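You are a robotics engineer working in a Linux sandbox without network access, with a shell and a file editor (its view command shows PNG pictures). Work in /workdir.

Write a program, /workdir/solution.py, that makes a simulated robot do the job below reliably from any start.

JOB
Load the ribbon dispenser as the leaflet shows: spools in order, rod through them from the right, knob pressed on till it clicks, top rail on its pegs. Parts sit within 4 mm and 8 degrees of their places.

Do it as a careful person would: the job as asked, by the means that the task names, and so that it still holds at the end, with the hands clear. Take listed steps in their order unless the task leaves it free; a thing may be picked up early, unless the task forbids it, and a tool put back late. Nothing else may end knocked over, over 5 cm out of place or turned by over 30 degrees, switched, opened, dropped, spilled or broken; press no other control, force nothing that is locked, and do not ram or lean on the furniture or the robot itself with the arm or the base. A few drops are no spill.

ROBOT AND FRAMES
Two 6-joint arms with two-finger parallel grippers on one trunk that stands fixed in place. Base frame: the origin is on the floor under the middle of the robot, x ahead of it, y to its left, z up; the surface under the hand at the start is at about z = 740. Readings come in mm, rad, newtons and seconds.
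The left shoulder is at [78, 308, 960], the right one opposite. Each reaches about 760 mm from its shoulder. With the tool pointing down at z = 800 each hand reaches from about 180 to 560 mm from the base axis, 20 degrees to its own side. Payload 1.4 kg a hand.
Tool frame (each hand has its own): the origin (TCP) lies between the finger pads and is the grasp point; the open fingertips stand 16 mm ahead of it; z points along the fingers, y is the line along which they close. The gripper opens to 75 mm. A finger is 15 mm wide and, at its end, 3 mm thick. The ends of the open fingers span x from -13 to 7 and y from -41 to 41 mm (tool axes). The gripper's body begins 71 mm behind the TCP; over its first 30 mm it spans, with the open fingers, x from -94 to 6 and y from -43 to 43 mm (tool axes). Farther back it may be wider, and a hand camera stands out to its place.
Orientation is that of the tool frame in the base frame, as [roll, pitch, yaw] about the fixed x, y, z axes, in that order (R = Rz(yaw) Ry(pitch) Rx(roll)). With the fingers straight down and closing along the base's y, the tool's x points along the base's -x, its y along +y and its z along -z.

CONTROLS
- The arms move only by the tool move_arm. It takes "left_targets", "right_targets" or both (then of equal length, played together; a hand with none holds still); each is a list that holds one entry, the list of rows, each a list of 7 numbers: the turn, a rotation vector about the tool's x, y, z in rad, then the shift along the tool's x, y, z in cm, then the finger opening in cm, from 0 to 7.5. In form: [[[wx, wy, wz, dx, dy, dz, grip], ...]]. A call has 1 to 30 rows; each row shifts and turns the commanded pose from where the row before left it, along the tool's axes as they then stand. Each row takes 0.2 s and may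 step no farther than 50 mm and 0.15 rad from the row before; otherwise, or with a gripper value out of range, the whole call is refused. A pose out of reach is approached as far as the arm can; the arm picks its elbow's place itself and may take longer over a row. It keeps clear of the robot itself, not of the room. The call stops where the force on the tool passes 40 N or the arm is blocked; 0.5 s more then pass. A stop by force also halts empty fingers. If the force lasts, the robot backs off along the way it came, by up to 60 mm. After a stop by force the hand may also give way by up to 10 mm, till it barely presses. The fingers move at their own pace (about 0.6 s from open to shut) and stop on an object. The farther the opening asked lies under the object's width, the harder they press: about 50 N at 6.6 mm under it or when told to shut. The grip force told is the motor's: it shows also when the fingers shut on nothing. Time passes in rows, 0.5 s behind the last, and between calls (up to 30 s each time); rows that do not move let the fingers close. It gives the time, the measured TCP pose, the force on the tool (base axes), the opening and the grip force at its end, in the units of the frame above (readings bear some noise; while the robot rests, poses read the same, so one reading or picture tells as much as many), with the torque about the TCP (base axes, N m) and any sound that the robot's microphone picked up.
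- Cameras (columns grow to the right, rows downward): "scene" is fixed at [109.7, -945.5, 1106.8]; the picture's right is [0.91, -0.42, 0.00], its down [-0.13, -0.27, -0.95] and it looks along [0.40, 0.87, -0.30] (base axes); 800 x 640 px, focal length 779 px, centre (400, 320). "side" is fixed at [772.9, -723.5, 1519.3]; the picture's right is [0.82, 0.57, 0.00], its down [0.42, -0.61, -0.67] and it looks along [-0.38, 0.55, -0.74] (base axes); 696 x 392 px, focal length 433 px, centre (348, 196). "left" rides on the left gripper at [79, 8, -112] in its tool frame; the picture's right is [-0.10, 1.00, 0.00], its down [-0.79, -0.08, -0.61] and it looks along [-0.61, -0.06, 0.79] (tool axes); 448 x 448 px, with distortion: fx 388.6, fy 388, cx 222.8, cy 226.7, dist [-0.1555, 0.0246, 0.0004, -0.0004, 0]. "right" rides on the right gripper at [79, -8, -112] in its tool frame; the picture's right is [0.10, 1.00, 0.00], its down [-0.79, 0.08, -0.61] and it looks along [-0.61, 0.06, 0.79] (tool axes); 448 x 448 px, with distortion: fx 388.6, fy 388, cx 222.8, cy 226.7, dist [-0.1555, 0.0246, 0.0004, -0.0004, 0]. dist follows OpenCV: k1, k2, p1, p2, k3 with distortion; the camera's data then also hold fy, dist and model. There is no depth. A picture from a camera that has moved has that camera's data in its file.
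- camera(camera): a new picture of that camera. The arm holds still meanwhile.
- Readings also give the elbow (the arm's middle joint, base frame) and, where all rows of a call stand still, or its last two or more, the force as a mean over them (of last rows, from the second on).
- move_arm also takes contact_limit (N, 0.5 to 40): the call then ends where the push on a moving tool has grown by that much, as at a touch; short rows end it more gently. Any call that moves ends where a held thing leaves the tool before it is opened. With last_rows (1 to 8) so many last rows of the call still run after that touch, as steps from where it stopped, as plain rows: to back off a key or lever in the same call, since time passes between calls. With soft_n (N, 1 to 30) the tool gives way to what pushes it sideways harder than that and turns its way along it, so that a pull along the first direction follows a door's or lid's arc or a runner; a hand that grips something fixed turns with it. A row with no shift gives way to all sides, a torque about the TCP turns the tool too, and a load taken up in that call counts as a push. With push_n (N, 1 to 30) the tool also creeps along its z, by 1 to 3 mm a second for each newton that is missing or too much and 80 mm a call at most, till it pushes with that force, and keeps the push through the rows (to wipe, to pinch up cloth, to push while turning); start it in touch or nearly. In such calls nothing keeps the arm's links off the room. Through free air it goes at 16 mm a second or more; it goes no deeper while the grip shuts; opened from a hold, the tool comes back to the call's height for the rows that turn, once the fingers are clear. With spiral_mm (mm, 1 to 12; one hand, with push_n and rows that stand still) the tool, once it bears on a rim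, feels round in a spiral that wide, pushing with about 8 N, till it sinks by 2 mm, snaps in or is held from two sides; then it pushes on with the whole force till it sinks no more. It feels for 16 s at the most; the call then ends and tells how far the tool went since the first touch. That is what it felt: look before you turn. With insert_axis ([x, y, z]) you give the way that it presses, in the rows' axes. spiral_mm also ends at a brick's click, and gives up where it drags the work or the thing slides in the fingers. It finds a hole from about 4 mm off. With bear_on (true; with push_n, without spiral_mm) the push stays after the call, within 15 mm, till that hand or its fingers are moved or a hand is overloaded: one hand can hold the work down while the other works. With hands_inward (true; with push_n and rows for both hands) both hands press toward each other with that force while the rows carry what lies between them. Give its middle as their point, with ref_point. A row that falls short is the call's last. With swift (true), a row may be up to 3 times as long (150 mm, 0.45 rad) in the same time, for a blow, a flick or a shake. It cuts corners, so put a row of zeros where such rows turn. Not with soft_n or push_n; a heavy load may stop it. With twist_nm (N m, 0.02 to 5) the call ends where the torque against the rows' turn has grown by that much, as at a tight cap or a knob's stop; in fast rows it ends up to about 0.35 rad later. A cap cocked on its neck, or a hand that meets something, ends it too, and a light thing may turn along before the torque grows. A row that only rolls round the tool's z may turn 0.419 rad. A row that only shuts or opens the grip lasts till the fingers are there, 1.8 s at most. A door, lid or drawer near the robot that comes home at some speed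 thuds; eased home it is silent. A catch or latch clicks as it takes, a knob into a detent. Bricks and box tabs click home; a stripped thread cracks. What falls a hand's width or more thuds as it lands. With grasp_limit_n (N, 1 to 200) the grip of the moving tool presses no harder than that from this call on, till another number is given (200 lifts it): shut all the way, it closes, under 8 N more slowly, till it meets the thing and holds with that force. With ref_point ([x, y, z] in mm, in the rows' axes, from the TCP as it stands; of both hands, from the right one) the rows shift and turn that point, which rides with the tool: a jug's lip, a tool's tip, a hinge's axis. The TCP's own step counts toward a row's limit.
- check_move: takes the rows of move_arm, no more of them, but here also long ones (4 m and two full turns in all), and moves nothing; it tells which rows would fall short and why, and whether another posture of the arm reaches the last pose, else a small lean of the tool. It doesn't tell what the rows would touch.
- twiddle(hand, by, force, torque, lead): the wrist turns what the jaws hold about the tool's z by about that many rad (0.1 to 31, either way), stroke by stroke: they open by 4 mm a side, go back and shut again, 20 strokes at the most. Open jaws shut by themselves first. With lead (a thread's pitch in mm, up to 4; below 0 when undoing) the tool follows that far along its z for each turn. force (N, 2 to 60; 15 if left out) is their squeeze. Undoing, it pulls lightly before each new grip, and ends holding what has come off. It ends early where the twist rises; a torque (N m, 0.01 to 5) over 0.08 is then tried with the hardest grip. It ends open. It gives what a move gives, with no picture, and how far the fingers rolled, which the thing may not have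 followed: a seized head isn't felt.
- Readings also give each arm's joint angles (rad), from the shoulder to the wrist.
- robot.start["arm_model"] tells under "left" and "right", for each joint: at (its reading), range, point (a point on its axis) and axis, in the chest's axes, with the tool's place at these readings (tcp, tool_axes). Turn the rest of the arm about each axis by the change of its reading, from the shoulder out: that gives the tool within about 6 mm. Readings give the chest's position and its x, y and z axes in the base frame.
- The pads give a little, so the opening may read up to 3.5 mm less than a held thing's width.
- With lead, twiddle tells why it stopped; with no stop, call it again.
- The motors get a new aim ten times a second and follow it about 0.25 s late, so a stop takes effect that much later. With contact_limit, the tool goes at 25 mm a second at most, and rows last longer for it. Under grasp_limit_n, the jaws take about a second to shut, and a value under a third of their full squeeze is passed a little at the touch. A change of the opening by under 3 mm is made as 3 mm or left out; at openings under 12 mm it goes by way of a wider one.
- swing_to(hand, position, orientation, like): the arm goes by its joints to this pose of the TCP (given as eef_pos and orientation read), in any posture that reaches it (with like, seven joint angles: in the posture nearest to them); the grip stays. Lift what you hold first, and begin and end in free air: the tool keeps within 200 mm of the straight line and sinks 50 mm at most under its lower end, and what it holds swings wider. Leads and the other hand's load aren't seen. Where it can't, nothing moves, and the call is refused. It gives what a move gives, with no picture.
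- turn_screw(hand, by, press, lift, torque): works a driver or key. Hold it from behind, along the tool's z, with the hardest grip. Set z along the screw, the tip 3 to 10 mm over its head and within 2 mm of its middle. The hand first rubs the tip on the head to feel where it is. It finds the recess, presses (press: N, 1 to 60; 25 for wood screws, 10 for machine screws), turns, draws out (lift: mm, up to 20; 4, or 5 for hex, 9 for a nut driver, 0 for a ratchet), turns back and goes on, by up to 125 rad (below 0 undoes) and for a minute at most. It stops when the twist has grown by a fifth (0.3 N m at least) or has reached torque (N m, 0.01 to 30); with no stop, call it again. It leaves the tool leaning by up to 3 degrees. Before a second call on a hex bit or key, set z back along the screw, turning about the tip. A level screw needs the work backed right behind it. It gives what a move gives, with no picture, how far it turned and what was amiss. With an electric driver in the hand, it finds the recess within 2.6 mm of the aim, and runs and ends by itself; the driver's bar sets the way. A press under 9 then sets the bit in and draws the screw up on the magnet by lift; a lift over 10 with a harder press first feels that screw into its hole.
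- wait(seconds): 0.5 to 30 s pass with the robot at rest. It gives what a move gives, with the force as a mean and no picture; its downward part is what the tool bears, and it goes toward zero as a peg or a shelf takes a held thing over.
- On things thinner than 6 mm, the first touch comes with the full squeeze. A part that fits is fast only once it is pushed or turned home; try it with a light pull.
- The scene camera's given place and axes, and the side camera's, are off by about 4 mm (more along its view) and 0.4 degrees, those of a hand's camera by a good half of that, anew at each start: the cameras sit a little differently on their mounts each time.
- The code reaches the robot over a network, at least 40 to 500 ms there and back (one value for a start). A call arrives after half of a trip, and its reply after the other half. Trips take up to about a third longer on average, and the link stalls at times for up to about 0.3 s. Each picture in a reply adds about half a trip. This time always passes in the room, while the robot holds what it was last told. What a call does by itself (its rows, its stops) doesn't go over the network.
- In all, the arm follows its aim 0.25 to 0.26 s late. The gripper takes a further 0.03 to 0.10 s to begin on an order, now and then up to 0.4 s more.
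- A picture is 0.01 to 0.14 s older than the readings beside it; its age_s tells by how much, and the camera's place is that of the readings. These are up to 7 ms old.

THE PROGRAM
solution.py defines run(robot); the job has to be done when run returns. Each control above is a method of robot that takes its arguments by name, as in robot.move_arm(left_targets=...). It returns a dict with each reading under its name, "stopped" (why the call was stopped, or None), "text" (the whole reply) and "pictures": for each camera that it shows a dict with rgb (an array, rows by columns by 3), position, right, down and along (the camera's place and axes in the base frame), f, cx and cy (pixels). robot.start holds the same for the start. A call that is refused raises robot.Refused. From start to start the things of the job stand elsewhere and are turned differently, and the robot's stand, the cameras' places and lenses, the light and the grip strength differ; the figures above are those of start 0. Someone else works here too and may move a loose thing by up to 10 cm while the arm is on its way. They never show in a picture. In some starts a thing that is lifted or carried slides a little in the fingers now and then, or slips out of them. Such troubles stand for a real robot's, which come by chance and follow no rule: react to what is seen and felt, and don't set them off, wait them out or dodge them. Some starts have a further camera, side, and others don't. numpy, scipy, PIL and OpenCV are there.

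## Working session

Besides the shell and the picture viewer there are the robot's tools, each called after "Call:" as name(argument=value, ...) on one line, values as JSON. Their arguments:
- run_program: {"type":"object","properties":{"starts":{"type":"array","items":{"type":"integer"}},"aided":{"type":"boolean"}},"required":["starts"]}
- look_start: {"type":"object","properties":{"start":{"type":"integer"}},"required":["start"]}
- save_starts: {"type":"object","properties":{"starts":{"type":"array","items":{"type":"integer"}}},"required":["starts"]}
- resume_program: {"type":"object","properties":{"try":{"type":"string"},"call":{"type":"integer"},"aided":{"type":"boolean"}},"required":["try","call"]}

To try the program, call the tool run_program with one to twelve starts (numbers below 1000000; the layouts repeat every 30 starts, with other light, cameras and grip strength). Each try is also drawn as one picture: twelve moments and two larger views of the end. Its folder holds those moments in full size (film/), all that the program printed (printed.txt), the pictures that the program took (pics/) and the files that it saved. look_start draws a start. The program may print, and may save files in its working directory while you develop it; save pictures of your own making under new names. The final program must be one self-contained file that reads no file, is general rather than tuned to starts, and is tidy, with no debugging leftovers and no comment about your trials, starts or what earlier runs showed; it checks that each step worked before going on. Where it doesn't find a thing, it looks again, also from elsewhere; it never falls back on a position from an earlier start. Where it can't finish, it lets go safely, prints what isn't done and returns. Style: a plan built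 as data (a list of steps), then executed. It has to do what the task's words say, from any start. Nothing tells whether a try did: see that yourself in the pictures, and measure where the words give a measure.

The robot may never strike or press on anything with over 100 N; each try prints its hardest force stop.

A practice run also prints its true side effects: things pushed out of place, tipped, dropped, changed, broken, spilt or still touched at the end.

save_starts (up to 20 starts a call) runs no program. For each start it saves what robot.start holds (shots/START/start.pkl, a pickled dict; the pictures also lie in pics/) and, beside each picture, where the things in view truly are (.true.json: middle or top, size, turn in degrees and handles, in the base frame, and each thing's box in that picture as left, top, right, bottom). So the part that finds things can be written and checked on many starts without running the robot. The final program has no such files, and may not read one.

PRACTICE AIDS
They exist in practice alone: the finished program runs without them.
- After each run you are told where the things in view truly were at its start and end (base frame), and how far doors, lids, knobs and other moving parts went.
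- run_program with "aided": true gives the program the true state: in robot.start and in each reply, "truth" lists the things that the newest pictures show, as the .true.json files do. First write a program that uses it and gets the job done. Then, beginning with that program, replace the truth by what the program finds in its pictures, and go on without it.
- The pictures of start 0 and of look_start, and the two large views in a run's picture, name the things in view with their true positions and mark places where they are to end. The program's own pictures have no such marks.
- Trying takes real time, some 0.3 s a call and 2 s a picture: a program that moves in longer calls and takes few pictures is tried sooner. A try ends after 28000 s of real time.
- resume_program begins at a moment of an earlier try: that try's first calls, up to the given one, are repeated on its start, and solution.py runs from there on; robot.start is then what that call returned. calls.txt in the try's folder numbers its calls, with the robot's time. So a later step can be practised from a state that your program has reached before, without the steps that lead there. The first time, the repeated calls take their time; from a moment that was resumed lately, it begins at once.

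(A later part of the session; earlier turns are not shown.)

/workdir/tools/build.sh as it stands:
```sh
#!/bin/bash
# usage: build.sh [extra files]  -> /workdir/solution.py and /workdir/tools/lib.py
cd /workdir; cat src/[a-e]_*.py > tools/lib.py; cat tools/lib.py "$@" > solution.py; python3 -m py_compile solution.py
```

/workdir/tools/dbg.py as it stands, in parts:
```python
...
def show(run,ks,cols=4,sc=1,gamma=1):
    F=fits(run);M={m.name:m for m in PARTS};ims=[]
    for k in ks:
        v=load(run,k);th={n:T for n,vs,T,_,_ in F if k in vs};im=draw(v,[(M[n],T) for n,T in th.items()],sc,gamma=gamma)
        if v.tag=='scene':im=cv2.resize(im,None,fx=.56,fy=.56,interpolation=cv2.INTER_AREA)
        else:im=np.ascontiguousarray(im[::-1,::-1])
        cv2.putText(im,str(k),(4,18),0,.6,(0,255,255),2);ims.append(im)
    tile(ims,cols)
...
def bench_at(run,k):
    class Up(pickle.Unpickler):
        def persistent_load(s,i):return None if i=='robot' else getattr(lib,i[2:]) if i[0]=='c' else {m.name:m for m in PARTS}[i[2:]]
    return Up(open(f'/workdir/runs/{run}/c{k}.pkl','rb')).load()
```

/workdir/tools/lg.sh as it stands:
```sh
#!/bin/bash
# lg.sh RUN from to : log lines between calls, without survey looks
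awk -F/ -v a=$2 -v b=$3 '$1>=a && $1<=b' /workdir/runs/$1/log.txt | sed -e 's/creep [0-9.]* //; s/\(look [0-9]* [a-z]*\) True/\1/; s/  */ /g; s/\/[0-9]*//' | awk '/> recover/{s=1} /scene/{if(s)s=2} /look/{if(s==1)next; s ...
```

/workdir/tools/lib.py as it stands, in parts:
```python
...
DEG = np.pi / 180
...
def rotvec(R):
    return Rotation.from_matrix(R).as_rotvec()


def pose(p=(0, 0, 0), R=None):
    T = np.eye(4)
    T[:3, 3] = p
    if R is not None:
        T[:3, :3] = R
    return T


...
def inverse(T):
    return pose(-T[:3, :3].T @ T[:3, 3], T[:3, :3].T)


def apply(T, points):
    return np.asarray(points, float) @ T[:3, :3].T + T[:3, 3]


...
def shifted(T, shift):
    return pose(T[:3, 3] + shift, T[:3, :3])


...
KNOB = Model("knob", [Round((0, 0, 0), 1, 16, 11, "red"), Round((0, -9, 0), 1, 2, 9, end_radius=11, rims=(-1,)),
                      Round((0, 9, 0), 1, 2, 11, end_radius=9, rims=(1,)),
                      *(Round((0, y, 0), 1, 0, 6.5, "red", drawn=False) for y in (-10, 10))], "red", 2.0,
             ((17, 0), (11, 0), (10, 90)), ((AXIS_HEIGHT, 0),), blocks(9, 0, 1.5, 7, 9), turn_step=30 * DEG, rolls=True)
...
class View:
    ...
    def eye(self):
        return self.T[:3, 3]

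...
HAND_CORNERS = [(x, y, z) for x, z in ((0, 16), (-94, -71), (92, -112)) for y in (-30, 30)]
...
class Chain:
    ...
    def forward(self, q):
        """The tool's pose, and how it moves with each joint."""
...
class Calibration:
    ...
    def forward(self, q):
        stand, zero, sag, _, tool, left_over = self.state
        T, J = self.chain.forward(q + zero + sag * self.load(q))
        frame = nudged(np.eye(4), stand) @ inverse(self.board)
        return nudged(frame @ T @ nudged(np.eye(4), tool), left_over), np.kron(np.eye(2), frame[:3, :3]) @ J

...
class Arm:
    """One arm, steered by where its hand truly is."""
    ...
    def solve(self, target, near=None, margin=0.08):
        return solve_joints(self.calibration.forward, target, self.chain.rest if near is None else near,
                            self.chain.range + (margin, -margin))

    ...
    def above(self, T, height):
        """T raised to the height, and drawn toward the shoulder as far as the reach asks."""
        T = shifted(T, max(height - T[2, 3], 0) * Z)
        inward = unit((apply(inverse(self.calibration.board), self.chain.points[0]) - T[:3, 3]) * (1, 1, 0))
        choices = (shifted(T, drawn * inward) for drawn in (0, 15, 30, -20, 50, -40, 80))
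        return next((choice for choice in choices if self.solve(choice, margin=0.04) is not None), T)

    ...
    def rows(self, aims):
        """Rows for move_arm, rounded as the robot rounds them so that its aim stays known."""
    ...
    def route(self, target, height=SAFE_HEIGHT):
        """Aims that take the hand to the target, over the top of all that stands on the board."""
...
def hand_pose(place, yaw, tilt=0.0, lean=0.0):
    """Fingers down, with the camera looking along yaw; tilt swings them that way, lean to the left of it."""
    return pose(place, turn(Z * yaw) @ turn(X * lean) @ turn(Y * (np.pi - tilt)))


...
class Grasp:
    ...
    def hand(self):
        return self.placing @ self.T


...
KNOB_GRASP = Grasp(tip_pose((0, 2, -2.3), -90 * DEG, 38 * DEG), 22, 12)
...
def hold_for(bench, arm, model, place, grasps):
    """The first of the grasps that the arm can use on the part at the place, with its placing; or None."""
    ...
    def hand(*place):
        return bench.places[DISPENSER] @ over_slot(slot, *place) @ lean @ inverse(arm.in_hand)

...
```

Call:
run_program(starts=[54,55,56,57,58,59,60,61,62,63,75,83])

```text
start 54: the program ran to its end; ended at 1129 s after 398 calls; force stops 0; side effects: none; picture: runs/028_start54/film.png
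truly, at the start (base frame, mm): ribbon dispenser middle [452.0, -102.0, 789.0], turned 164.0 degrees; red satin spool middle [586.0, 236.0, 774.0], turned -178.0 degrees; black satin spool middle [493.0, 185.0, 774.0], turned -178.0 degrees; pink satin spool middle [580.0, 124.0, 774.0], turned -178.0 degrees; green satin spool middle [588.0, 292.0, 774.0], turned -178.0 degrees; white satin spool middle [496.0, 241.0, 774.0], turned -178.0 degrees; blue satin spool middle [583.0, 180.0, 774.0], turned -178.0 degrees; spool rod middle [576.0, -283.0, 766.0], turned 178.0 degrees; red top rail middle [367.0, -273.0, 757.0], turned -93.0 degrees; red end knob middle [392.0, 166.0, 763.0], turned -92.0 degrees; grey project board middle [478.0, -38.0, 753.0], turned -93.0 degrees; yellow satin spool middle [498.0, 296.0, 774.0], turned -178.0 degrees
truly, at the end (base frame, mm): ribbon dispenser middle [394.0, -53.0, 789.0], turned -93.0 degrees; red satin spool middle [398.0, 15.0, 786.0], turned -3.0 degrees; black satin spool middle [396.0, -12.0, 786.0], turned -3.0 degrees; pink satin spool middle [395.0, -39.0, 786.0], turned 177.0 degrees; green satin spool middle [393.0, -66.0, 786.0], turned 177.0 degrees; white satin spool middle [392.0, -93.0, 786.0], turned -3.0 degrees; blue satin spool middle [390.0, -120.0, 786.0], turned 177.0 degrees; spool rod middle [394.0, -55.0, 786.0], turned -3.0 degrees; red top rail middle [394.0, -52.0, 824.0], turned -93.0 degrees; red end knob middle [400.0, 53.0, 786.0], turned -3.0 degrees
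360 check the whole: the rail doesn't sit in its place

start 55: the program ran to its end; ended at 896 s after 323 calls; force stops 0; side effects: none; picture: runs/028_start55/film.png
truly, at the start (base frame, mm): ribbon dispenser middle [455.0, -137.0, 789.0], turned 66.0 degrees; red satin spool middle [485.0, 153.0, 774.0], turned -25.0 degrees; black satin spool middle [393.0, 101.0, 774.0], turned -25.0 degrees; pink satin spool middle [481.0, 42.0, 774.0], turned -25.0 degrees; green satin spool middle [487.0, 209.0, 774.0], turned -25.0 degrees; white satin spool middle [395.0, 157.0, 774.0], turned -25.0 degrees; blue satin spool middle [483.0, 98.0, 774.0], turned -25.0 degrees; spool rod middle [482.0, -366.0, 766.0], turned 178.0 degrees; red top rail middle [272.0, -358.0, 757.0], turned -92.0 degrees; red end knob middle [292.0, 81.0, 763.0], turned -93.0 degrees; grey project board middle [380.0, -122.0, 753.0], turned -92.0 degrees; yellow satin spool middle [397.0, 213.0, 774.0], turned -25.0 degrees; ribbon dispenser leaflet middle [695.0, -115.0, 873.0], turned -95.0 degrees
truly, at the end (base frame, mm): ribbon dispenser middle [370.0, -96.0, 789.0], turned -93.0 degrees; red satin spool middle [374.0, -27.0, 786.0], turned -3.0 degrees; black satin spool middle [372.0, -54.0, 786.0], turned -3.0 degrees; pink satin spool middle [371.0, -81.0, 786.0], turned -3.0 degrees; green satin spool middle [370.0, -108.0, 786.0], turned 177.0 degrees; white satin spool middle [368.0, -135.0, 786.0], turned 177.0 degrees; blue satin spool middle [367.0, -163.0, 786.0], turned 177.0 degrees; spool rod middle [370.0, -97.0, 786.0], turned -3.0 degrees; red top rail middle [370.0, -96.0, 824.0], turned -93.0 degrees; red end knob middle [375.0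, 10.0, 786.0], turned -3.0 degrees; yellow satin spool middle [397.0, 213.0, 774.0], turned -9.0 degrees; grey project board middle [380.0, -122.0, 753.0], turned -92.0 degrees

start 56: the program ran to its end; ended at 1043 s after 366 calls; force stops 0; side effects: none; picture: runs/028_start56/film.png
truly, at the start (base frame, mm): ribbon dispenser middle [402.0, -164.0, 789.0], turned 85.0 degrees; red satin spool middle [449.0, 199.0, 774.0], turned -160.0 degrees; black satin spool middle [362.0, 140.0, 774.0], turned -157.0 degrees; pink satin spool middle [453.0, 88.0, 774.0], turned -154.0 degrees; green satin spool middle [447.0, 255.0, 774.0], turned -162.0 degrees; white satin spool middle [359.0, 196.0, 774.0], turned -160.0 degrees; blue satin spool middle [451.0, 143.0, 774.0], turned -157.0 degrees; spool rod middle [483.0, -319.0, 766.0], turned -178.0 degrees; red top rail middle [273.0, -326.0, 757.0], turned -88.0 degrees; red end knob middle [262.0, 114.0, 763.0], turned -88.0 degrees; yellow satin spool middle [357.0, 252.0, 774.0], turned -162.0 degrees; grey project board middle [365.0, -83.0, 753.0], turned -88.0 degrees
truly, at the end (base frame, mm): ribbon dispenser middle [370.0, -100.0, 789.0], turned -88.0 degrees; red satin spool middle [368.0, -32.0, 786.0], turned 2.0 degrees; black satin spool middle [368.0, -59.0, 786.0], turned 2.0 degrees; pink satin spool middle [369.0, -86.0, 786.0], turned -178.0 degrees; green satin spool middle [370.0, -113.0, 786.0], turned -178.0 degrees; white satin spool middle [371.0, -140.0, 786.0], turned -178.0 degrees; blue satin spool middle [372.0, -167.0, 786.0], turned 2.0 degrees; spool rod middle [370.0, -102.0, 786.0], turned 2.0 degrees; red top rail middle [370.0, -99.0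, 824.0], turned -88.0 degrees; red end knob middle [366.0, 6.0, 786.0], turned 2.0 degrees; yellow satin spool middle [357.0, 252.0, 774.0], turned 2.0 degrees; grey project board middle [365.0, -83.0, 753.0], turned -88.0 degrees; grey basket middle [610.0, -650.0, 780.0], turned 180.0 degrees; red t-shirt middle [619.0, -653.0, 776.0], its own corners (two of the hem, then the upper outer ends) [[615.0, -574.0, 745.0], [623.0, -646.0, 745.0], [521.0, -702.0, 745.0], [696.0, -598.0, 745.0]], the middle of its top edge [597.0, -737.0, 749.0], 20% lying open
72 load the red spool: stopped in row 6 (left hand): the held thing left the tool; the commanded pose is now the

start 57: the program ran to its end; ended at 810 s after 308 calls; force stops 0; side effects: none; picture: runs/028_start57/film.png
truly, at the start (base frame, mm): ribbon dispenser middle [323.0, -148.0, 789.0], turned -121.0 degrees; red satin spool middle [478.0, 148.0, 774.0], turned -172.0 degrees; black satin spool middle [387.0, 94.0, 774.0], turned -172.0 degrees; pink satin spool middle [476.0, 36.0, 774.0], turned -172.0 degrees; green satin spool middle [480.0, 204.0, 774.0], turned -172.0 degrees; white satin spool middle [388.0, 150.0, 774.0], turned -172.0 degrees; blue satin spool middle [477.0, 92.0, 774.0], turned -172.0 degrees; spool rod middle [481.0, -372.0, 766.0], turned 179.0 degrees; red top rail middle [271.0, -366.0, 757.0], turned -91.0 degrees; red end knob middle [286.0, 73.0, 763.0], turned -90.0 degrees; yellow satin spool middle [390.0, 206.0, 774.0], turned -172.0 degrees; grey project board middle [377.0, -129.0, 753.0], turned -91.0 degrees; ribbon dispenser leaflet middle [714.0, -126.0, 873.0], turned -107.0 degrees
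truly, at the end (base frame, mm): ribbon dispenser middle [369.0, -101.0, 789.0], turned -92.0 degrees; red satin spool middle [372.0, -35.0, 786.0], turned 178.0 degrees; black satin spool middle [371.0, -60.0, 786.0], turned -2.0 degrees; pink satin spool middle [370.0, -87.0, 786.0], turned 178.0 degrees; green satin spool middle [369.0, -114.0, 786.0], turned -2.0 degrees; white satin spool middle [368.0, -141.0, 786.0], turned 178.0 degrees; blue satin spool middle [367.0, -169.0, 786.0], turned -2.0 degrees; spool rod middle [369.0, -105.0, 786.0], turned -2.0 degrees; red top rail middle [370.0, -101.0, 824.0], turned -92.0 degrees; red end knob middle [373.0, 3.0, 786.0], turned -2.0 degrees; yellow satin spool middle [390.0, 206.0, 774.0], turned 180.0 degrees; grey project board middle [377.0, -129.0, 753.0], turned -91.0 degrees

start 58: the program ran to its end; ended at 787 s after 313 calls; force stops 0; side effects: none; picture: runs/028_start58/film.png
truly, at the start (base frame, mm): ribbon dispenser middle [323.0, -80.0, 789.0], turned 114.0 degrees; red satin spool middle [474.0, 223.0, 774.0], turned -170.0 degrees; black satin spool middle [386.0, 165.0, 774.0], turned -170.0 degrees; pink satin spool middle [477.0, 111.0, 774.0], turned -170.0 degrees; green satin spool middle [473.0, 279.0, 774.0], turned -170.0 degrees; white satin spool middle [384.0, 221.0, 774.0], turned -170.0 degrees; blue satin spool middle [476.0, 167.0, 774.0], turned -170.0 degrees; spool rod middle [501.0, -296.0, 766.0], turned -178.0 degrees; red top rail middle [291.0, -301.0, 757.0], turned -89.0 degrees; red end knob middle [286.0, 139.0, 763.0], turned -88.0 degrees; grey project board middle [386.0, -59.0, 753.0], turned -89.0 degrees; yellow satin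 spool middle [383.0, 277.0, 774.0], turned -170.0 degrees; ribbon dispenser leaflet middle [689.0, -102.0, 873.0], turned -89.0 degrees
truly, at the end (base frame, mm): ribbon dispenser middle [376.0, -91.0, 789.0], turned -89.0 degrees; red satin spool middle [375.0, -23.0, 786.0], turned 1.0 degrees; black satin spool middle [375.0, -50.0, 786.0], turned 1.0 degrees; pink satin spool middle [376.0, -76.0, 786.0], turned 1.0 degrees; green satin spool middle [376.0, -105.0, 786.0], turned 1.0 degrees; white satin spool middle [376.0, -131.0, 786.0], turned -179.0 degrees; blue satin spool middle [377.0, -158.0, 786.0], turned -179.0 degrees; spool rod middle [376.0, -92.0, 786.0], turned -179.0 degrees; red top rail middle [376.0, -91.0, 824.0], turned -89.0 degrees; red end knob middle [374.0, 16.0, 786.0], turned -179.0 degrees; yellow satin spool middle [383.0, 277.0, 774.0], turned -179.0 degrees; grey project board middle [386.0, -59.0, 753.0], turned -89.0 degrees; grey basket middle [610.0, -650.0, 780.0], turned 180.0 degrees; red t-shirt middle [619.0, -653.0, 776.0], its own corners (two of the hem, then the upper outer ends) [[615.0, -574.0, 745.0], [623.0, -646.0, 745.0], [521.0, -702.0, 745.0], [696.0, -598.0, 745.0]], the middle of its top edge [597.0, -737.0, 749.0], 20% lying open

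start 59: the program ran to its end; ended at 1187 s after 411 calls; force stops 0; side effects: none; picture: runs/028_start59/film.png
truly, at the start (base frame, mm): ribbon dispenser middle [348.0, -54.0, 789.0], turned 162.0 degrees; red satin spool middle [509.0, 220.0, 774.0], turned -166.0 degrees; black satin spool middle [422.0, 160.0, 774.0], turned -166.0 degrees; pink satin spool middle [514.0, 108.0, 774.0], turned -166.0 degrees; green satin spool middle [507.0, 275.0, 774.0], turned -166.0 degrees; white satin spool middle [419.0, 216.0, 774.0], turned -166.0 degrees; blue satin spool middle [511.0, 164.0, 774.0], turned -166.0 degrees; spool rod middle [545.0, -298.0, 766.0], turned -177.0 degrees; red top rail middle [336.0, -307.0, 757.0], turned -88.0 degrees; red end knob middle [323.0, 133.0, 763.0], turned -86.0 degrees; grey project board middle [426.0, -63.0, 753.0], turned -88.0 degrees; yellow satin spool middle [417.0, 272.0, 774.0], turned -166.0 degrees
truly, at the end (base frame, mm): ribbon dispenser middle [373.0, -81.0, 789.0], turned -88.0 degrees; red satin spool middle [369.0, -14.0, 786.0], turned 2.0 degrees; black satin spool middle [371.0, -40.0, 786.0], turned 2.0 degrees; pink satin spool middle [372.0, -68.0, 786.0], turned 2.0 degrees; green satin spool middle [373.0, -95.0, 786.0], turned -178.0 degrees; white satin spool middle [374.0, -121.0, 786.0], turned -178.0 degrees; blue satin spool middle [375.0, -148.0, 786.0], turned -178.0 degrees; spool rod middle [373.0, -84.0, 786.0], turned 3.0 degrees; red top rail middle [373.0, -81.0, 824.0], turned -88.0 degrees; red end knob middle [368.0, 24.0, 786.0], turned 3.0 degrees; yellow satin spool middle [417.0, 272.0, 774.0], turned 2.0 degrees; grey project board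 middle [426.0, -63.0, 753.0], turned -88.0 degrees
251 push the rod through: the rod doesn't go through

start 60: the program ran to its end; ended at 1026 s after 422 calls; force stops 0; side effects: none; picture: runs/028_start60/film.png
truly, at the start (base frame, mm): ribbon dispenser middle [433.0, -196.0, 789.0], turned 86.0 degrees; red satin spool middle [499.0, 106.0, 774.0], turned -115.0 degrees; black satin spool middle [409.0, 50.0, 774.0], turned -114.0 degrees; pink satin spool middle [498.0, -6.0, 774.0], turned -113.0 degrees; green satin spool middle [499.0, 162.0, 774.0], turned -116.0 degrees; white satin spool middle [409.0, 106.0, 774.0], turned -115.0 degrees; blue satin spool middle [499.0, 50.0, 774.0], turned -114.0 degrees; spool rod middle [513.0, -413.0, 766.0], turned -180.0 degrees; red top rail middle [303.0, -413.0, 757.0], turned -90.0 degrees; red end knob middle [309.0, 27.0, 763.0], turned -90.0 degrees; grey project board middle [403.0, -173.0, 753.0], turned -90.0 degrees; yellow satin spool middle [409.0, 162.0, 774.0], turned -116.0 degrees; ribbon dispenser leaflet middle [732.0, -258.0, 873.0], turned -78.0 degrees
truly, at the end (base frame, mm): ribbon dispenser middle [377.0, -99.0, 789.0], turned -90.0 degrees; red satin spool middle [377.0, -30.0, 786.0], turned 0.0 degrees; black satin spool middle [377.0, -57.0, 786.0], turned 0.0 degrees; pink satin spool middle [377.0, -84.0, 786.0], turned 0.0 degrees; green satin spool middle [377.0, -112.0, 786.0], turned -180.0 degrees; white satin spool middle [377.0, -139.0, 786.0], turned -180.0 degrees; blue satin spool middle [377.0, -166.0, 786.0], turned -180.0 degrees; spool rod middle [377.0, -101.0, 786.0], turned 0.0 degrees; red top rail middle [377.0, -99.0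, 824.0], turned -90.0 degrees; red end knob middle [376.0, 7.0, 786.0], turned -180.0 degrees; yellow satin spool middle [409.0, 162.0, 774.0], turned -16.0 degrees; grey project board middle [403.0, -173.0, 753.0], turned -90.0 degrees
56 turn the dispenser to face the robot: stopped in row 6 (right hand): the held thing left the tool; the command
384 check the whole: the rail doesn't sit in its place

start 61: the program ran to its end; ended at 933 s after 372 calls; force stops 0; side effects: none; picture: runs/028_start61/film.png
truly, at the start (base frame, mm): ribbon dispenser middle [347.0, -166.0, 789.0], turned 90.0 degrees; red satin spool middle [478.0, 133.0, 774.0], turned -169.0 degrees; black satin spool middle [386.0, 79.0, 774.0], turned -169.0 degrees; pink satin spool middle [475.0, 21.0, 774.0], turned -169.0 degrees; green satin spool middle [479.0, 189.0, 774.0], turned -169.0 degrees; white satin spool middle [388.0, 135.0, 774.0], turned -169.0 degrees; blue satin spool middle [476.0, 77.0, 774.0], turned -169.0 degrees; spool rod middle [480.0, -386.0, 766.0], turned 179.0 degrees; red top rail middle [270.0, -381.0, 757.0], turned -91.0 degrees; red end knob middle [286.0, 59.0, 763.0], turned -91.0 degrees; grey project board middle [376.0, -144.0, 753.0], turned -91.0 degrees; yellow satin spool middle [389.0, 191.0, 774.0], turned -169.0 degrees; ribbon dispenser leaflet middle [707.0, -174.0, 873.0], turned -100.0 degrees
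truly, at the end (base frame, mm): ribbon dispenser middle [367.0, -86.0, 789.0], turned -92.0 degrees; red satin spool middle [370.0, -18.0, 786.0], turned -2.0 degrees; black satin spool middle [369.0, -45.0, 786.0], turned -2.0 degrees; pink satin spool middle [368.0, -72.0, 786.0], turned -2.0 degrees; green satin spool middle [367.0, -99.0, 786.0], turned 178.0 degrees; white satin spool middle [366.0, -126.0, 786.0], turned 178.0 degrees; blue satin spool middle [365.0, -154.0, 786.0], turned -2.0 degrees; spool rod middle [367.0, -88.0, 786.0], turned -2.0 degrees; red top rail middle [368.0, -86.0, 824.0], turned -92.0 degrees; red end knob middle [371.0, 20.0, 786.0], turned -2.0 degrees; yellow satin spool middle [389.0, 191.0, 774.0], turned -20.0 degrees; grey project board middle [376.0, -144.0, 753.0], turned -91.0 degrees
36 turn the dispenser to face the robot: stopped in row 6 (right hand): the held thing left the tool; the command

start 62: the program ran to its end; ended at 826 s after 318 calls; force stops 0; side effects: none; picture: runs/028_start62/film.png
truly, at the start (base frame, mm): ribbon dispenser middle [410.0, -116.0, 789.0], turned -84.0 degrees; red satin spool middle [462.0, 178.0, 774.0], turned -51.0 degrees; black satin spool middle [371.0, 124.0, 774.0], turned -50.0 degrees; pink satin spool middle [460.0, 66.0, 774.0], turned -49.0 degrees; green satin spool middle [464.0, 234.0, 774.0], turned -52.0 degrees; white satin spool middle [372.0, 180.0, 774.0], turned -51.0 degrees; blue satin spool middle [461.0, 122.0, 774.0], turned -50.0 degrees; spool rod middle [464.0, -342.0, 766.0], turned 179.0 degrees; red top rail middle [255.0, -336.0, 757.0], turned -91.0 degrees; red end knob middle [270.0, 103.0, 763.0], turned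 -92.0 degrees; grey project board middle [360.0, -99.0, 753.0], turned -91.0 degrees; yellow satin spool middle [374.0, 236.0, 774.0], turned -52.0 degrees; ribbon dispenser leaflet middle [670.0, 79.0, 873.0], turned -87.0 degrees
truly, at the end (base frame, mm): ribbon dispenser middle [364.0, -104.0, 789.0], turned -90.0 degrees; red satin spool middle [364.0, -36.0, 786.0], turned -180.0 degrees; black satin spool middle [364.0, -63.0, 786.0], turned -180.0 degrees; pink satin spool middle [364.0, -90.0, 786.0], turned 0.0 degrees; green satin spool middle [364.0, -118.0, 786.0], turned -180.0 degrees; white satin spool middle [364.0, -144.0, 786.0], turned -180.0 degrees; blue satin spool middle [364.0, -172.0, 786.0], turned -180.0 degrees; spool rod middle [364.0, -108.0, 786.0], turned -180.0 degrees; red top rail middle [364.0, -104.0, 824.0], turned -90.0 degrees; red end knob middle [364.0, 0.0, 786.0], turned 0.0 degrees; yellow satin spool middle [374.0, 236.0, 774.0], turned -4.0 degrees; grey project board middle [361.0, -99.0, 753.0], turned -91.0 degrees; grey basket middle [610.0, -650.0, 780.0], turned 180.0 degrees; red t-shirt middle [619.0, -653.0, 776.0], its own corners (two of the hem, then the upper outer ends) [[615.0, -574.0, 745.0], [623.0, -646.0, 745.0], [521.0, -702.0, 745.0], [696.0, -598.0, 745.0]], the middle of its top edge [597.0, -737.0, 749.0], 20% lying open; ribbon dispenser leaflet middle [670.0, 79.0, 873.0], turned -87.0 degrees

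start 63: the program ran to its end; ended at 877 s after 302 calls; force stops 0; side effects: none; picture: runs/028_start63/film.png
truly, at the start (base frame, mm): ribbon dispenser middle [443.0, -31.0, 789.0], turned -3.0 degrees; red satin spool middle [570.0, 272.0, 774.0], turned -167.0 degrees; black satin spool middle [482.0, 213.0, 774.0], turned -167.0 degrees; pink satin spool middle [574.0, 160.0, 774.0], turned -167.0 degrees; green satin spool middle [568.0, 328.0, 774.0], turned -167.0 degrees; white satin spool middle [480.0, 269.0, 774.0], turned -167.0 degrees; blue satin spool middle [572.0, 216.0, 774.0], turned -167.0 degrees; spool rod middle [604.0, -246.0, 766.0], turned -178.0 degrees; red top rail middle [394.0, -254.0, 757.0], turned -88.0 degrees; red end knob middle [383.0, 186.0, 763.0], turned -87.0 degrees; grey project board middle [485.0, -10.0, 753.0], turned -88.0 degrees; yellow satin spool middle [478.0, 325.0, 774.0], turned -167.0 degrees
truly, at the end (base frame, mm): ribbon dispenser middle [390.0, -32.0, 789.0], turned -88.0 degrees; red satin spool middle [388.0, 37.0, 786.0], turned -178.0 degrees; black satin spool middle [389.0, 10.0, 786.0], turned 2.0 degrees; pink satin spool middle [389.0, -18.0, 786.0], turned -178.0 degrees; green satin spool middle [390.0, -45.0, 786.0], turned -178.0 degrees; white satin spool middle [391.0, -72.0, 786.0], turned -178.0 degrees; blue satin spool middle [392.0, -99.0, 786.0], turned -178.0 degrees; spool rod middle [390.0, -34.0, 786.0], turned 2.0 degrees; red top rail middle [390.0, -31.0, 824.0], turned -88.0 degrees; red end knob middle [386.0, 74.0, 786.0], turned 2.0 degrees

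start 75: the program ran to its end; ended at 829 s after 325 calls; force stops 0; side effects: none; picture: runs/028_start75/film.png
truly, at the start (base frame, mm): ribbon dispenser middle [322.0, -11.0, 789.0], turned 159.0 degrees; red satin spool middle [486.0, 267.0, 774.0], turned -170.0 degrees; black satin spool middle [394.0, 213.0, 774.0], turned -170.0 degrees; pink satin spool middle [483.0, 155.0, 774.0], turned -170.0 degrees; green satin spool middle [487.0, 323.0, 774.0], turned -170.0 degrees; white satin spool middle [396.0, 269.0, 774.0], turned -170.0 degrees; blue satin spool middle [484.0, 211.0, 774.0], turned -170.0 degrees; spool rod middle [488.0, -252.0, 766.0], turned 179.0 degrees; red top rail middle [278.0, -247.0, 757.0], turned -91.0 degrees; red end knob middle [294.0, 192.0, 763.0], turned -90.0 degrees; yellow satin spool middle [397.0, 325.0, 774.0], turned -170.0 degrees; grey project board middle [384.0, -10.0, 753.0], turned -91.0 degrees; ribbon dispenser leaflet middle [722.0, 41.0, 873.0], turned -81.0 degrees
truly, at the end (base frame, mm): ribbon dispenser middle [404.0, -40.0, 789.0], turned -91.0 degrees; red satin spool middle [405.0, 28.0, 786.0], turned -1.0 degrees; black satin spool middle [405.0, 2.0, 786.0], turned -1.0 degrees; pink satin spool middle [404.0, -26.0, 786.0], turned -1.0 degrees; green satin spool middle [403.0, -52.0, 786.0], turned -1.0 degrees; white satin spool middle [403.0, -79.0, 786.0], turned 179.0 degrees; blue satin spool middle [402.0, -107.0, 786.0], turned -1.0 degrees; spool rod middle [403.0, -41.0, 786.0], turned 179.0 degrees; red top rail middle [404.0, -39.0, 824.0], turned -91.0 degrees; red end knob middle [406.0, 67.0, 786.0], turned 179.0 degrees; yellow satin spool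 middle [397.0, 325.0, 774.0], turned 179.0 degrees; grey basket middle [610.0, -600.0, 780.0], turned -180.0 degrees; red t-shirt middle [620.0, -603.0, 776.0], its own corners (two of the hem, then the upper outer ends) [[615.0, -524.0, 745.0], [623.0, -596.0, 745.0], [521.0, -652.0, 745.0], [696.0, -548.0, 745.0]], the middle of its top edge [597.0, -687.0, 749.0], 20% lying open; grey project board middle [384.0, -10.0, 753.0], turned -91.0 degrees

start 83: the program ran to its end; ended at 878 s after 349 calls; force stops 0; side effects: none; picture: runs/028_start83/film.png
truly, at the start (base frame, mm): ribbon dispenser middle [350.0, -146.0, 789.0], turned -85.0 degrees; red satin spool middle [404.0, 231.0, 774.0], turned 82.0 degrees; black satin spool middle [315.0, 174.0, 774.0], turned 73.0 degrees; pink satin spool middle [405.0, 119.0, 774.0], turned 66.0 degrees; green satin spool middle [403.0, 287.0, 774.0], turned 90.0 degrees; white satin spool middle [314.0, 230.0, 774.0], turned 81.0 degrees; blue satin spool middle [405.0, 175.0, 774.0], turned 74.0 degrees; spool rod middle [425.0, -288.0, 766.0], turned -179.0 degrees; red top rail middle [215.0, -291.0, 757.0], turned -89.0 degrees; red end knob middle [215.0, 149.0, 763.0], turned -90.0 degrees; grey project board middle [312.0, -49.0, 753.0], turned -89.0 degrees; yellow satin spool middle [313.0, 286.0, 774.0], turned 89.0 degrees; ribbon dispenser leaflet middle [616.0, -27.0, 873.0], turned -92.0 degrees
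truly, at the end (base frame, mm): ribbon dispenser middle [345.0, -80.0, 789.0], turned -89.0 degrees; red satin spool middle [344.0, -12.0, 786.0], turned -179.0 degrees; black satin spool middle [345.0, -39.0, 786.0], turned 1.0 degrees; pink satin spool middle [345.0, -66.0, 786.0], turned -179.0 degrees; green satin spool middle [346.0, -94.0, 786.0], turned -179.0 degrees; white satin spool middle [346.0, -120.0, 786.0], turned -179.0 degrees; blue satin spool middle [347.0, -149.0, 786.0], turned 1.0 degrees; spool rod middle [345.0, -85.0, 786.0], turned -179.0 degrees; red top rail middle [215.0, -291.0, 757.0], turned -89.0 degrees; red end knob middle [215.0, 149.0, 763.0], turned -90.0 degrees; yellow satin spool middle [313.0, 286.0, 774.0], turned 13.0 degrees; grey basket middle [560.0, -650.0, 780.0], turned 180.0 degrees; red t-shirt middle [569.0, -653.0, 776.0], its own corners (two of the hem, then the upper outer ends) [[565.0, -574.0, 745.0], [573.0, -646.0, 745.0], [471.0, -702.0, 745.0], [646.0, -598.0, 745.0]], the middle of its top edge [547.0, -737.0, 749.0], 20% lying open; grey project board middle [312.0, -49.0, 753.0], turned -89.0 degrees
222 press the knob on: left hand out of reach, approached as far as the arm can: row 13 (row 13: the arm would mee
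252 press the knob on: left hand out of reach, approached as far as the arm can: row 9 (row 9: the arm would meet 
282 press the knob on: left hand out of reach, approached as far as the arm can: row 9 (row 9: the arm would meet 
312 press the knob on: left hand out of reach, approached as far as the arm can: row 9 (row 9: the arm would meet 
342 press the knob on: left hand out of reach, approached as far as the arm can: row 9 (row 9: the arm would meet 
349 Not done: press the knob on; centre the rod; put the rail on its pegs; check the whole
```

```bash
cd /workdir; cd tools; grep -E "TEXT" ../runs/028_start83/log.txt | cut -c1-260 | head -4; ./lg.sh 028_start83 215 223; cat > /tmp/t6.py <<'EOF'
import sys;sys.path.insert(0,'/workdir/tools')
from dbg import *
b=bench_at('028_start83',10);arm=b.left
g=hold_for(b,arm,KNOB,b.places[KNOB],[KNOB_GRASP]);hand=b.places[KNOB]@g.hand
print('placing',rotvec(g.placing[:3,:3])/DEG)
T=arm.above(hand @ pose(-40 * Z), hand[2, 3] + 65)
for q in arm.route(T)+[arm.solve(hand)]:
    F=arm.chain.forward(q)[0];c=apply(F,HAND_CORNERS);print(F[:3,3].round(),Rotation.from_matrix(F[:3,:3]).as_euler('xyz',True).round(),q.round(2),c[c[:,0].argmin()].round())
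EOF
python3 /tmp/t6.py
```

```text
221/640   TEXT left hand out of reach, approached as far as the arm can: row 13 (row 13: the arm would meet the robot's body; short by 8.0 mm and 0.0 rad)
251/695   TEXT left hand out of reach, approached as far as the arm can: row 9 (row 9: the arm would meet the robot's body; short by 8.0 mm and 0.0 rad)
281/751   TEXT left hand out of reach, approached as far as the arm can: row 9 (row 9: the arm would meet the robot's body; short by 12.0 mm and 0.0 rad)
311/807   TEXT left hand out of reach, approached as far as the arm can: row 9 (row 9: the arm would meet the robot's body; short by 11.0 mm and 0.0 rad)
217 look 47 left [ 0.1 0. 0. -0. 0. 0. ] at [ 13. 82. 138.] grip 75.20
217 fit dispenser [-0.1 0.1 -0. -0.2 0. 0. ] sup 0.77 merit 0.59 n 275
217 fit dispenser [-0.1 0.1 -0. -0.2 0. 0. ] sup 0.77 merit 0.59 n 275
217 rod 92 (0, 0) [ 0.39 91.43 39.97]
220 look 48 left [ 0. 0. 0.1 -0. 0. 0. ] at [ 13. 82. 138.] grip 75.20
220 fit dispenser [-0. -0.1 -0. -0.2 0. -0.1] sup 0.79 merit 0.59 n 272
220 fit dispenser [-0. -0.1 -0. -0.2 0. -0.1] sup 0.79 merit 0.59 n 272
220 rod 107.50 (0, 0) [ -0.65 106.05 39.36]
220 STEP 10 press the knob on real 1054
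221 TEXT left hand out of reach, approached as far as the arm can: row 13 (row 13: the arm would meet the robot's body; short by 8
222 SAY press the knob on: left hand out of reach, approached as far as the arm can: row 13 (row 13: the arm would meet the robot'
222 > recover press the knob on
222 > free_hands
placing [0. 0. 0.]
[325.  34. 887.] [-179.   10.  136.] [0.78 0.45 1.63 0.89 1.55 0.01] [226.  90. 982.]
[322.  39. 889.] [-178.   11.  134.] [ 0.77  0.4   1.69  0.85  1.54 -0.02] [224. 100. 981.]
[314.  50. 888.] [-178.   14.  131.] [ 0.76  0.32  1.8   0.78  1.51 -0.09] [218. 120. 976.]
[302.  67. 887.] [-177.   17.  127.] [ 0.74  0.21  1.96  0.69  1.46 -0.19] [210. 150. 969.]
[287.  87. 885.] [-176.   21.  121.] [ 0.7   0.08  2.13  0.61  1.39 -0.31] [202. 184. 959.]
[271. 109. 884.] [-176.   25.  115.] [ 0.65 -0.06  2.29  0.55  1.31 -0.46] [195. 220. 947.]
[254. 132. 882.] [-177.   30.  108.] [ 0.58 -0.19  2.42  0.53  1.21 -0.63] [190. 254. 936.]
[236. 154. 880.] [-177.   33.  102.] [ 0.49 -0.31  2.52  0.58  1.1  -0.81] [184. 285. 925.]
[224. 170. 879.] [-178.   36.   97.] [ 0.39 -0.39  2.58  0.64  1.01 -0.99] [182. 307. 916.]
[216. 181. 879.] [-179.   38.   93.] [ 0.31 -0.43  2.61  0.71  0.94 -1.13] [181. 322. 910.]
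[213. 185. 878.] [-179.   39.   91.] [ 0.28 -0.44  2.62  0.73  0.92 -1.19] [181. 327. 908.]
[213. 185. 856.] [-178.   39.   92.] [ 0.28 -0.37  2.68  0.62  0.92 -1.19] [181. 326. 886.]
[212. 185. 837.] [-178.   39.   92.] [ 0.29 -0.31  2.73  0.5   0.92 -1.19] [181. 326. 867.]
[212. 185. 837.] [-178.   39.   92.] [ 0.29 -0.31  2.73  0.5   0.92 -1.19] [181. 326. 867.]
[216. 184. 841.] [-179.   39.   91.] [ 0.29 -0.32  2.72  0.51  0.93 -1.19] [184. 326. 871.]
[214. 160. 774.] [-179.   39.   92.] [ 0.43  0.03  2.86 -0.07  0.97 -1.02] [183. 301. 805.]
```

```bash
cd /workdir/tools; ./lg.sh 028_start54 345 361 | uniq; ./lg.sh 028_start60 372 385 | uniq; echo; ./lg.sh 028_start59 195 252 | uniq | grep -v "fit disp" | head -60
```

```text
345 rail [ 0.5 -85.86 78.88] [ 0.74 85.14 79.16] [-2.3 -2. 0.2]
349 look 77 right [ 0.5 0.3 0.3 0.2 -0. 0.1] at [-81. -18. 133.] grip 43.20
349 fit dispenser [ 0.1 -0.1 -0.1 -0. -0.1 -0.1] sup 1.00 merit 0.67 n 127
350 scene 78
350 fit rail [ 0.3 0.1 0.6 -0.1 -1.7 0. ] sup 0.85 merit 0.78 n 434
350 STEP 13 check the whole real 1377
354 look 79 left [-0.1 -0.3 -0.4 -0. 0.1 -0. ] at [-115. 80. 162.] grip 75.00
358 look 80 right [-0.4 0.1 -0.1 -0. 0.1 0. ] at [-115. -120. 162.] grip 75.00
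360 scene 81
360 fit dispenser [ 0.1 -0.2 0.1 -0. -0.1 -0. ] sup 0.59 merit 0.27 n 785
360 FIND dispenser [-192.8 46.5 -0. ] yaw -0.88 pitch 0.04 sup 0.21 merit 0.05
360 FIND dispenser [0. 0. 0.] yaw -0.00 pitch 0.00 sup 0.00 merit 0.00
360 fit knob [-0.4 0.8 -0. 0. 0. 0.6] sup 0.72 merit 0.62 n 98
360 final knob [-0.42 0.78 -0.02 0. 0. 0.6 ]
360 fit rail [-0.2 0.8 0.3 -0. 0.1 0.1] sup 0.54 merit 0.28 n 563
360 SAY check the whole: the rail doesn't sit in its place
360 > recover check the whole
360 > free_hands
373 look 80 right [ 0.2 -0.8 -0.3 0.1 -0.1 -0.1] at [-25. 76. 136.] grip 43.00
373 fit dispenser [ 0. -0.1 -0.1 -0. -0.1 -0. ] sup 0.90 merit 0.56 n 135
374 scene 81
374 fit rail [ 0.7 -0.9 0.1 -0.1 -1.4 -0.1] sup 0.84 merit 0.75 n 418
374 STEP 13 check the whole real 1354
378 look 82 left [ 0.9 -0.2 -0.2 -0.1 0. -0. ] at [-58. 175. 163.] grip 75.00
382 look 83 right [-0.1 -0.1 -0.1 0.1 0. 0. ] at [-58. -26. 163.] grip 75.00
384 scene 84
384 fit dispenser [ 0. -0.4 0.1 -0. -0.1 -0. ] sup 0.71 merit 0.47 n 757
384 fit knob [-0.1 0.3 -0. 0. 0. 1. ] sup 0.69 merit 0.60 n 98
384 final knob [-0.09 0.3 -0. 0. 0. 0.96]
384 fit rail [ 0.2 -0.3 0.3 0. 0.3 -0.1] sup 0.53 merit 0.28 n 570
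384 SAY check the whole: the rail doesn't sit in its place
384 > recover check the whole
384 > free_hands

198 look 40 right [-0.1 -0.5 -0.3 -0. 0.1 -0.1] at [ 111. -341. 95.] grip 72.70
198 fit rod [ 0.4 0.1 -0. 0. -0. -0.4] sup 0.79 merit 0.69 n 80
198 > grip right rod
202 look 41 right [ 0.5 -0.1 -0.1 -0. 0. 0.1] at [ 110. -341. 29.] grip 49.70
202 fit rod [-0.2 0.2 0. -0. 0. 0.1] sup 0.70 merit 0.61 n 81
207 look 42 left [-0.5 -0.7 -1.1 -0.1 0.1 -0.1] at [-118. -93. 164.] grip 74.90
211 look 43 right [ 0.6 -0.3 -0.2 -0. -0.1 -0.1] at [ -57. -344. 49.] grip 20.90
213 look 44 left [-0.2 0.3 -0.4 0.1 0. 0. ] at [-118. -93. 163.] grip 74.90
214 scene 45
214 fit rod [-0.3 0.1 -0.5 -0.2 0. 0.1] sup 0.79 merit 0.71 n 419
219 look 46 left [-0.3 -0.5 0. -0.1 0. 0. ] at [-75. 98. 140.] grip 74.90
219 rod -70 (0, 0) [ -0.5 -69.02 39.29]
223 look 47 left [ 0. 0. -0. -0. 0. -0.] at [-75. 98. 140.] grip 74.90
223 rod -20 (0, 0) [ -0.18 -20.46 39.02]
227 look 48 left [ 0. -0. 0. -0. -0. -0.] at [-75. 98. 140.] grip 74.90
227 rod 30 (0, 0) [-0.67 29.31 38.93]
231 look 49 left [ 0.1 -0.1 0.1 -0. 0.1 -0. ] at [-75. 98. 140.] grip 74.90
231 rod 68 (0, 0) [ 0. 66.66 37.79]
234 look 50 left [ 0.1 0. -0. 0. -0. 0. ] at [-75. 98. 140.] grip 74.90
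234 rod 92 (0, 0) [-0.6 86.75 34.01]
238 look 51 left [-0. 0. -0. -0. -0. 0.] at [-75. 98. 140.] grip 74.90
238 rod 92 (0, 1.5) [-0.82 87.4 35.02]
242 look 52 left [-0. -0. 0. 0. -0. -0.] at [-75. 98. 140.] grip 74.90
242 rod 92 (1.5, 0) [-0.93 86.93 34.8 ]
246 look 53 left [ 0. -0. -0. -0. 0. -0.] at [-75. 98. 140.] grip 74.90
246 rod 92 (0, -1.5) [-1.09 86.7 34.22]
250 look 54 left [ 0. -0. 0. -0. 0. -0.] at [-75. 98. 140.] grip 74.90
250 rod 92 (-1.5, 0) [-0.68 85.35 33.4 ]
251 SAY push the rod through: the rod doesn't go through
251 > recover push the rod through
251 > free_hands
```

```bash
cd /workdir/tools; python3 - <<'EOF'
from dbg import *
show('028_start54',[79,80,81],3,1);a=cv2.imread('/workdir/tmp/a.png')
show('028_start59',[49,50,54],3,1);b=cv2.imread('/workdir/tmp/a.png')
cv2.imwrite('/workdir/tmp/a.png',np.vstack([a,b]))
EOF
./lg.sh 028_start59 251 330 | uniq | grep -v "fit disp" | grep -v "spool" | head -40; awk '$1>=226 && $1<=250' ../runs/028_start59/moves.txt | grep right | head -20; grep -l check_move ../runs/*/solution.py
```

```text
251 SAY push the rod through: the rod doesn't go through
251 > recover push the rod through
251 > free_hands
258 > put_down right
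284 scene 63
289 look 64 right [ 0.3 -0.7 0.1 -0.1 0. 0. ] at [ 111. -343. 93.] grip 74.90
289 fit rod [ 0.3 0.3 0. -0. 0. -0.3] sup 0.75 merit 0.65 n 80
289 > grip right rod
296 look 65 right [-0. -0.2 -0.4 0.1 0.1 -0.1] at [ 111. -343. 29.] grip 49.70
296 fit rod [-0.4 0.1 0. -0. -0. 0.3] sup 0.72 merit 0.62 n 81
301 look 66 left [ 0.3 0.1 -0.3 -0. 0.1 0. ] at [-118. -93. 160.] grip 74.90
305 look 67 right [ 0.1 0.1 -0.1 -0. -0.1 0. ] at [ -56. -345. 49.] grip 20.90
307 look 68 left [-0.2 0.4 -0.4 0.1 0. 0. ] at [-119. -92. 160.] grip 74.90
308 scene 69
308 fit rod [-0.5 -0.4 -0.4 -0.1 0. -0.3] sup 0.78 merit 0.70 n 407
313 look 70 left [ 0.1 -0.2 -0.1 -0.1 0.1 -0. ] at [-76. 97. 137.] grip 74.90
313 rod -70 (0, 0) [ 0.75 -70.65 39.69]
317 look 71 left [-0.3 -0.1 0.3 0. 0.1 0.2] at [-76. 97. 137.] grip 74.90
317 rod -20 (0, 0) [ -0.05 -21.28 40.07]
321 look 72 left [ 0.1 -0.1 0.2 -0.1 -0.1 0. ] at [-76. 97. 137.] grip 74.90
321 rod 30 (0, 0) [-0. 30.3 40.05]
325 look 73 left [ 0.2 -0.1 0.2 -0. -0. 0.1] at [-76. 97. 137.] grip 74.90
325 rod 68 (0, 0) [-0.35 67.4 40.01]
328 look 74 left [ 0.1 -0. 0.2 -0. -0. -0. ] at [-76. 97. 137.] grip 74.90
328 rod 92 (0, 0) [-0.56 91.58 40.7 ]
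229 right 31 [-0.6 -1.7 -1.6 -0.4 -0.  -0.2] F [-0.3  0.  -0.7]
232 right 26 [-0.3 -5.1 -1.2 -1.4  0.1 -0.1] F [ 1.6 -0.2 -0.3]
235 right 23 [-1.1 -1.  -1.8 -0.5  0.1  0. ] F [-0.3  0.7 -0.1]
236 right 23 [-0.9 -4.7 -2.  -1.3 -0.  -0.2] F [ 0.7 -0.4 -0.7]
239 right 23 [-0.9 -1.6 -1.8 -0.4  0.2  0.1] F [ 0.  -0.4 -0.4]
240 right 23 [-1.5 -4.9 -1.3 -1.2  0.4  0.1] F [ 1.  -0.6  0.2]
243 right 23 [-0.8 -0.5 -1.9 -0.5  0.2  0.1] F [ 0.  -0.5 -0.3]
244 right 23 [-0.5 -5.3  0.2 -1.3 -0.1  0. ] F [-1.1 -1.2  0.4]
247 right 23 [-1.2 -1.1 -2.2 -0.5  0.2 -0. ] F [0.2 0.3 0.2]
248 right 23 [ 0.7 -6.4 -1.3 -1.5 -0.1 -0.2] F [ 0.8 -0.7  0.7]
```

View /workdir/tmp/a.png

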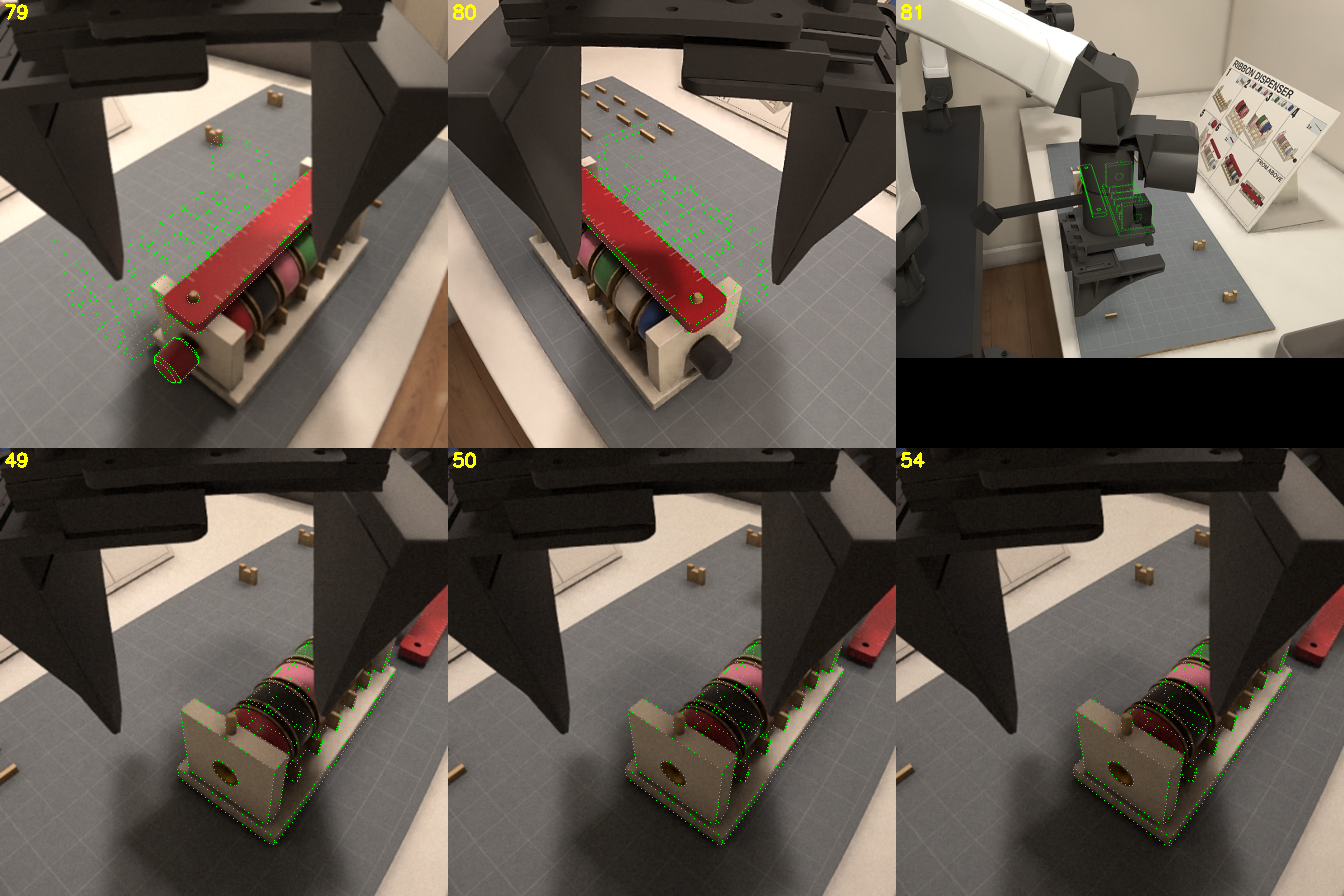

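```bash
cd /workdir; cat > tmp/exp9.py <<'EOF'

import re
def run(robot):
    arm=Arm(robot,'left',np.eye(4));out=open('map.txt','w')
    def ask(T):
        steps=[arm.told,shifted(T,np.r_[330-T[0,3],0,900-T[2,3]]),shifted(T,(330-T[0,3])*X),T];rows=[]
        for a,b in zip(steps,steps[1:]):
            s=inverse(a)@b;rows.append([*rotvec(s[:3,:3]).tolist(),*(s[:3,3]/10).tolist(),7.5])
        return robot.check_move(left_targets=[rows])['text'].replace('\n',' | ')
    for yaw,tilt,x in((-90,38,170),(-90,0,170),(0,0,200),(0,30,200),(90,0,170)):
        for y in (60,160,240,320,400):
            for z in(775,840,900):
                print(yaw,tilt,x,y,z,ask(hand_pose((x,y,z),yaw*DEG,tilt*DEG)),file=out)
EOF
tools/build.sh tmp/exp9.py
```

```text
(no output)
```

Call:
run_program(starts=[83])

```text
start 83: the program ran to its end; ended at 22 s after 75 calls; force stops 0; side effects: none; picture: runs/029_start83/film.png
truly, at the start (base frame, mm): ribbon dispenser middle [350.0, -146.0, 789.0], turned -85.0 degrees; red satin spool middle [404.0, 231.0, 774.0], turned 82.0 degrees; black satin spool middle [315.0, 174.0, 774.0], turned 73.0 degrees; pink satin spool middle [405.0, 119.0, 774.0], turned 66.0 degrees; green satin spool middle [403.0, 287.0, 774.0], turned 90.0 degrees; white satin spool middle [314.0, 230.0, 774.0], turned 81.0 degrees; blue satin spool middle [405.0, 175.0, 774.0], turned 74.0 degrees; spool rod middle [425.0, -288.0, 766.0], turned -179.0 degrees; red top rail middle [215.0, -291.0, 757.0], turned -89.0 degrees; red end knob middle [215.0, 149.0, 763.0], turned -90.0 degrees; grey project board middle [312.0, -49.0, 753.0], turned -89.0 degrees; yellow satin spool middle [313.0, 286.0, 774.0], turned 89.0 degrees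; ribbon dispenser leaflet middle [616.0, -27.0, 873.0], turned -92.0 degrees
truly, at the end (base frame, mm): ribbon dispenser middle [350.0, -146.0, 789.0], turned -85.0 degrees; red satin spool middle [404.0, 231.0, 774.0], turned 82.0 degrees; black satin spool middle [315.0, 174.0, 774.0], turned 73.0 degrees; pink satin spool middle [405.0, 119.0, 774.0], turned 66.0 degrees; green satin spool middle [403.0, 287.0, 774.0], turned 90.0 degrees; white satin spool middle [314.0, 230.0, 774.0], turned 81.0 degrees; blue satin spool middle [405.0, 175.0, 774.0], turned 74.0 degrees; spool rod middle [425.0, -288.0, 766.0], turned -179.0 degrees; red top rail middle [215.0, -291.0, 757.0], turned -89.0 degrees; red end knob middle [215.0, 149.0, 763.0], turned -90.0 degrees; grey project board middle [312.0, -49.0, 753.0], turned -89.0 degrees; yellow satin spool middle [313.0, 286.0, 774.0], turned 89.0 degrees; ribbon dispenser leaflet middle [616.0, -27.0, 873.0], turned -92.0 degrees
```

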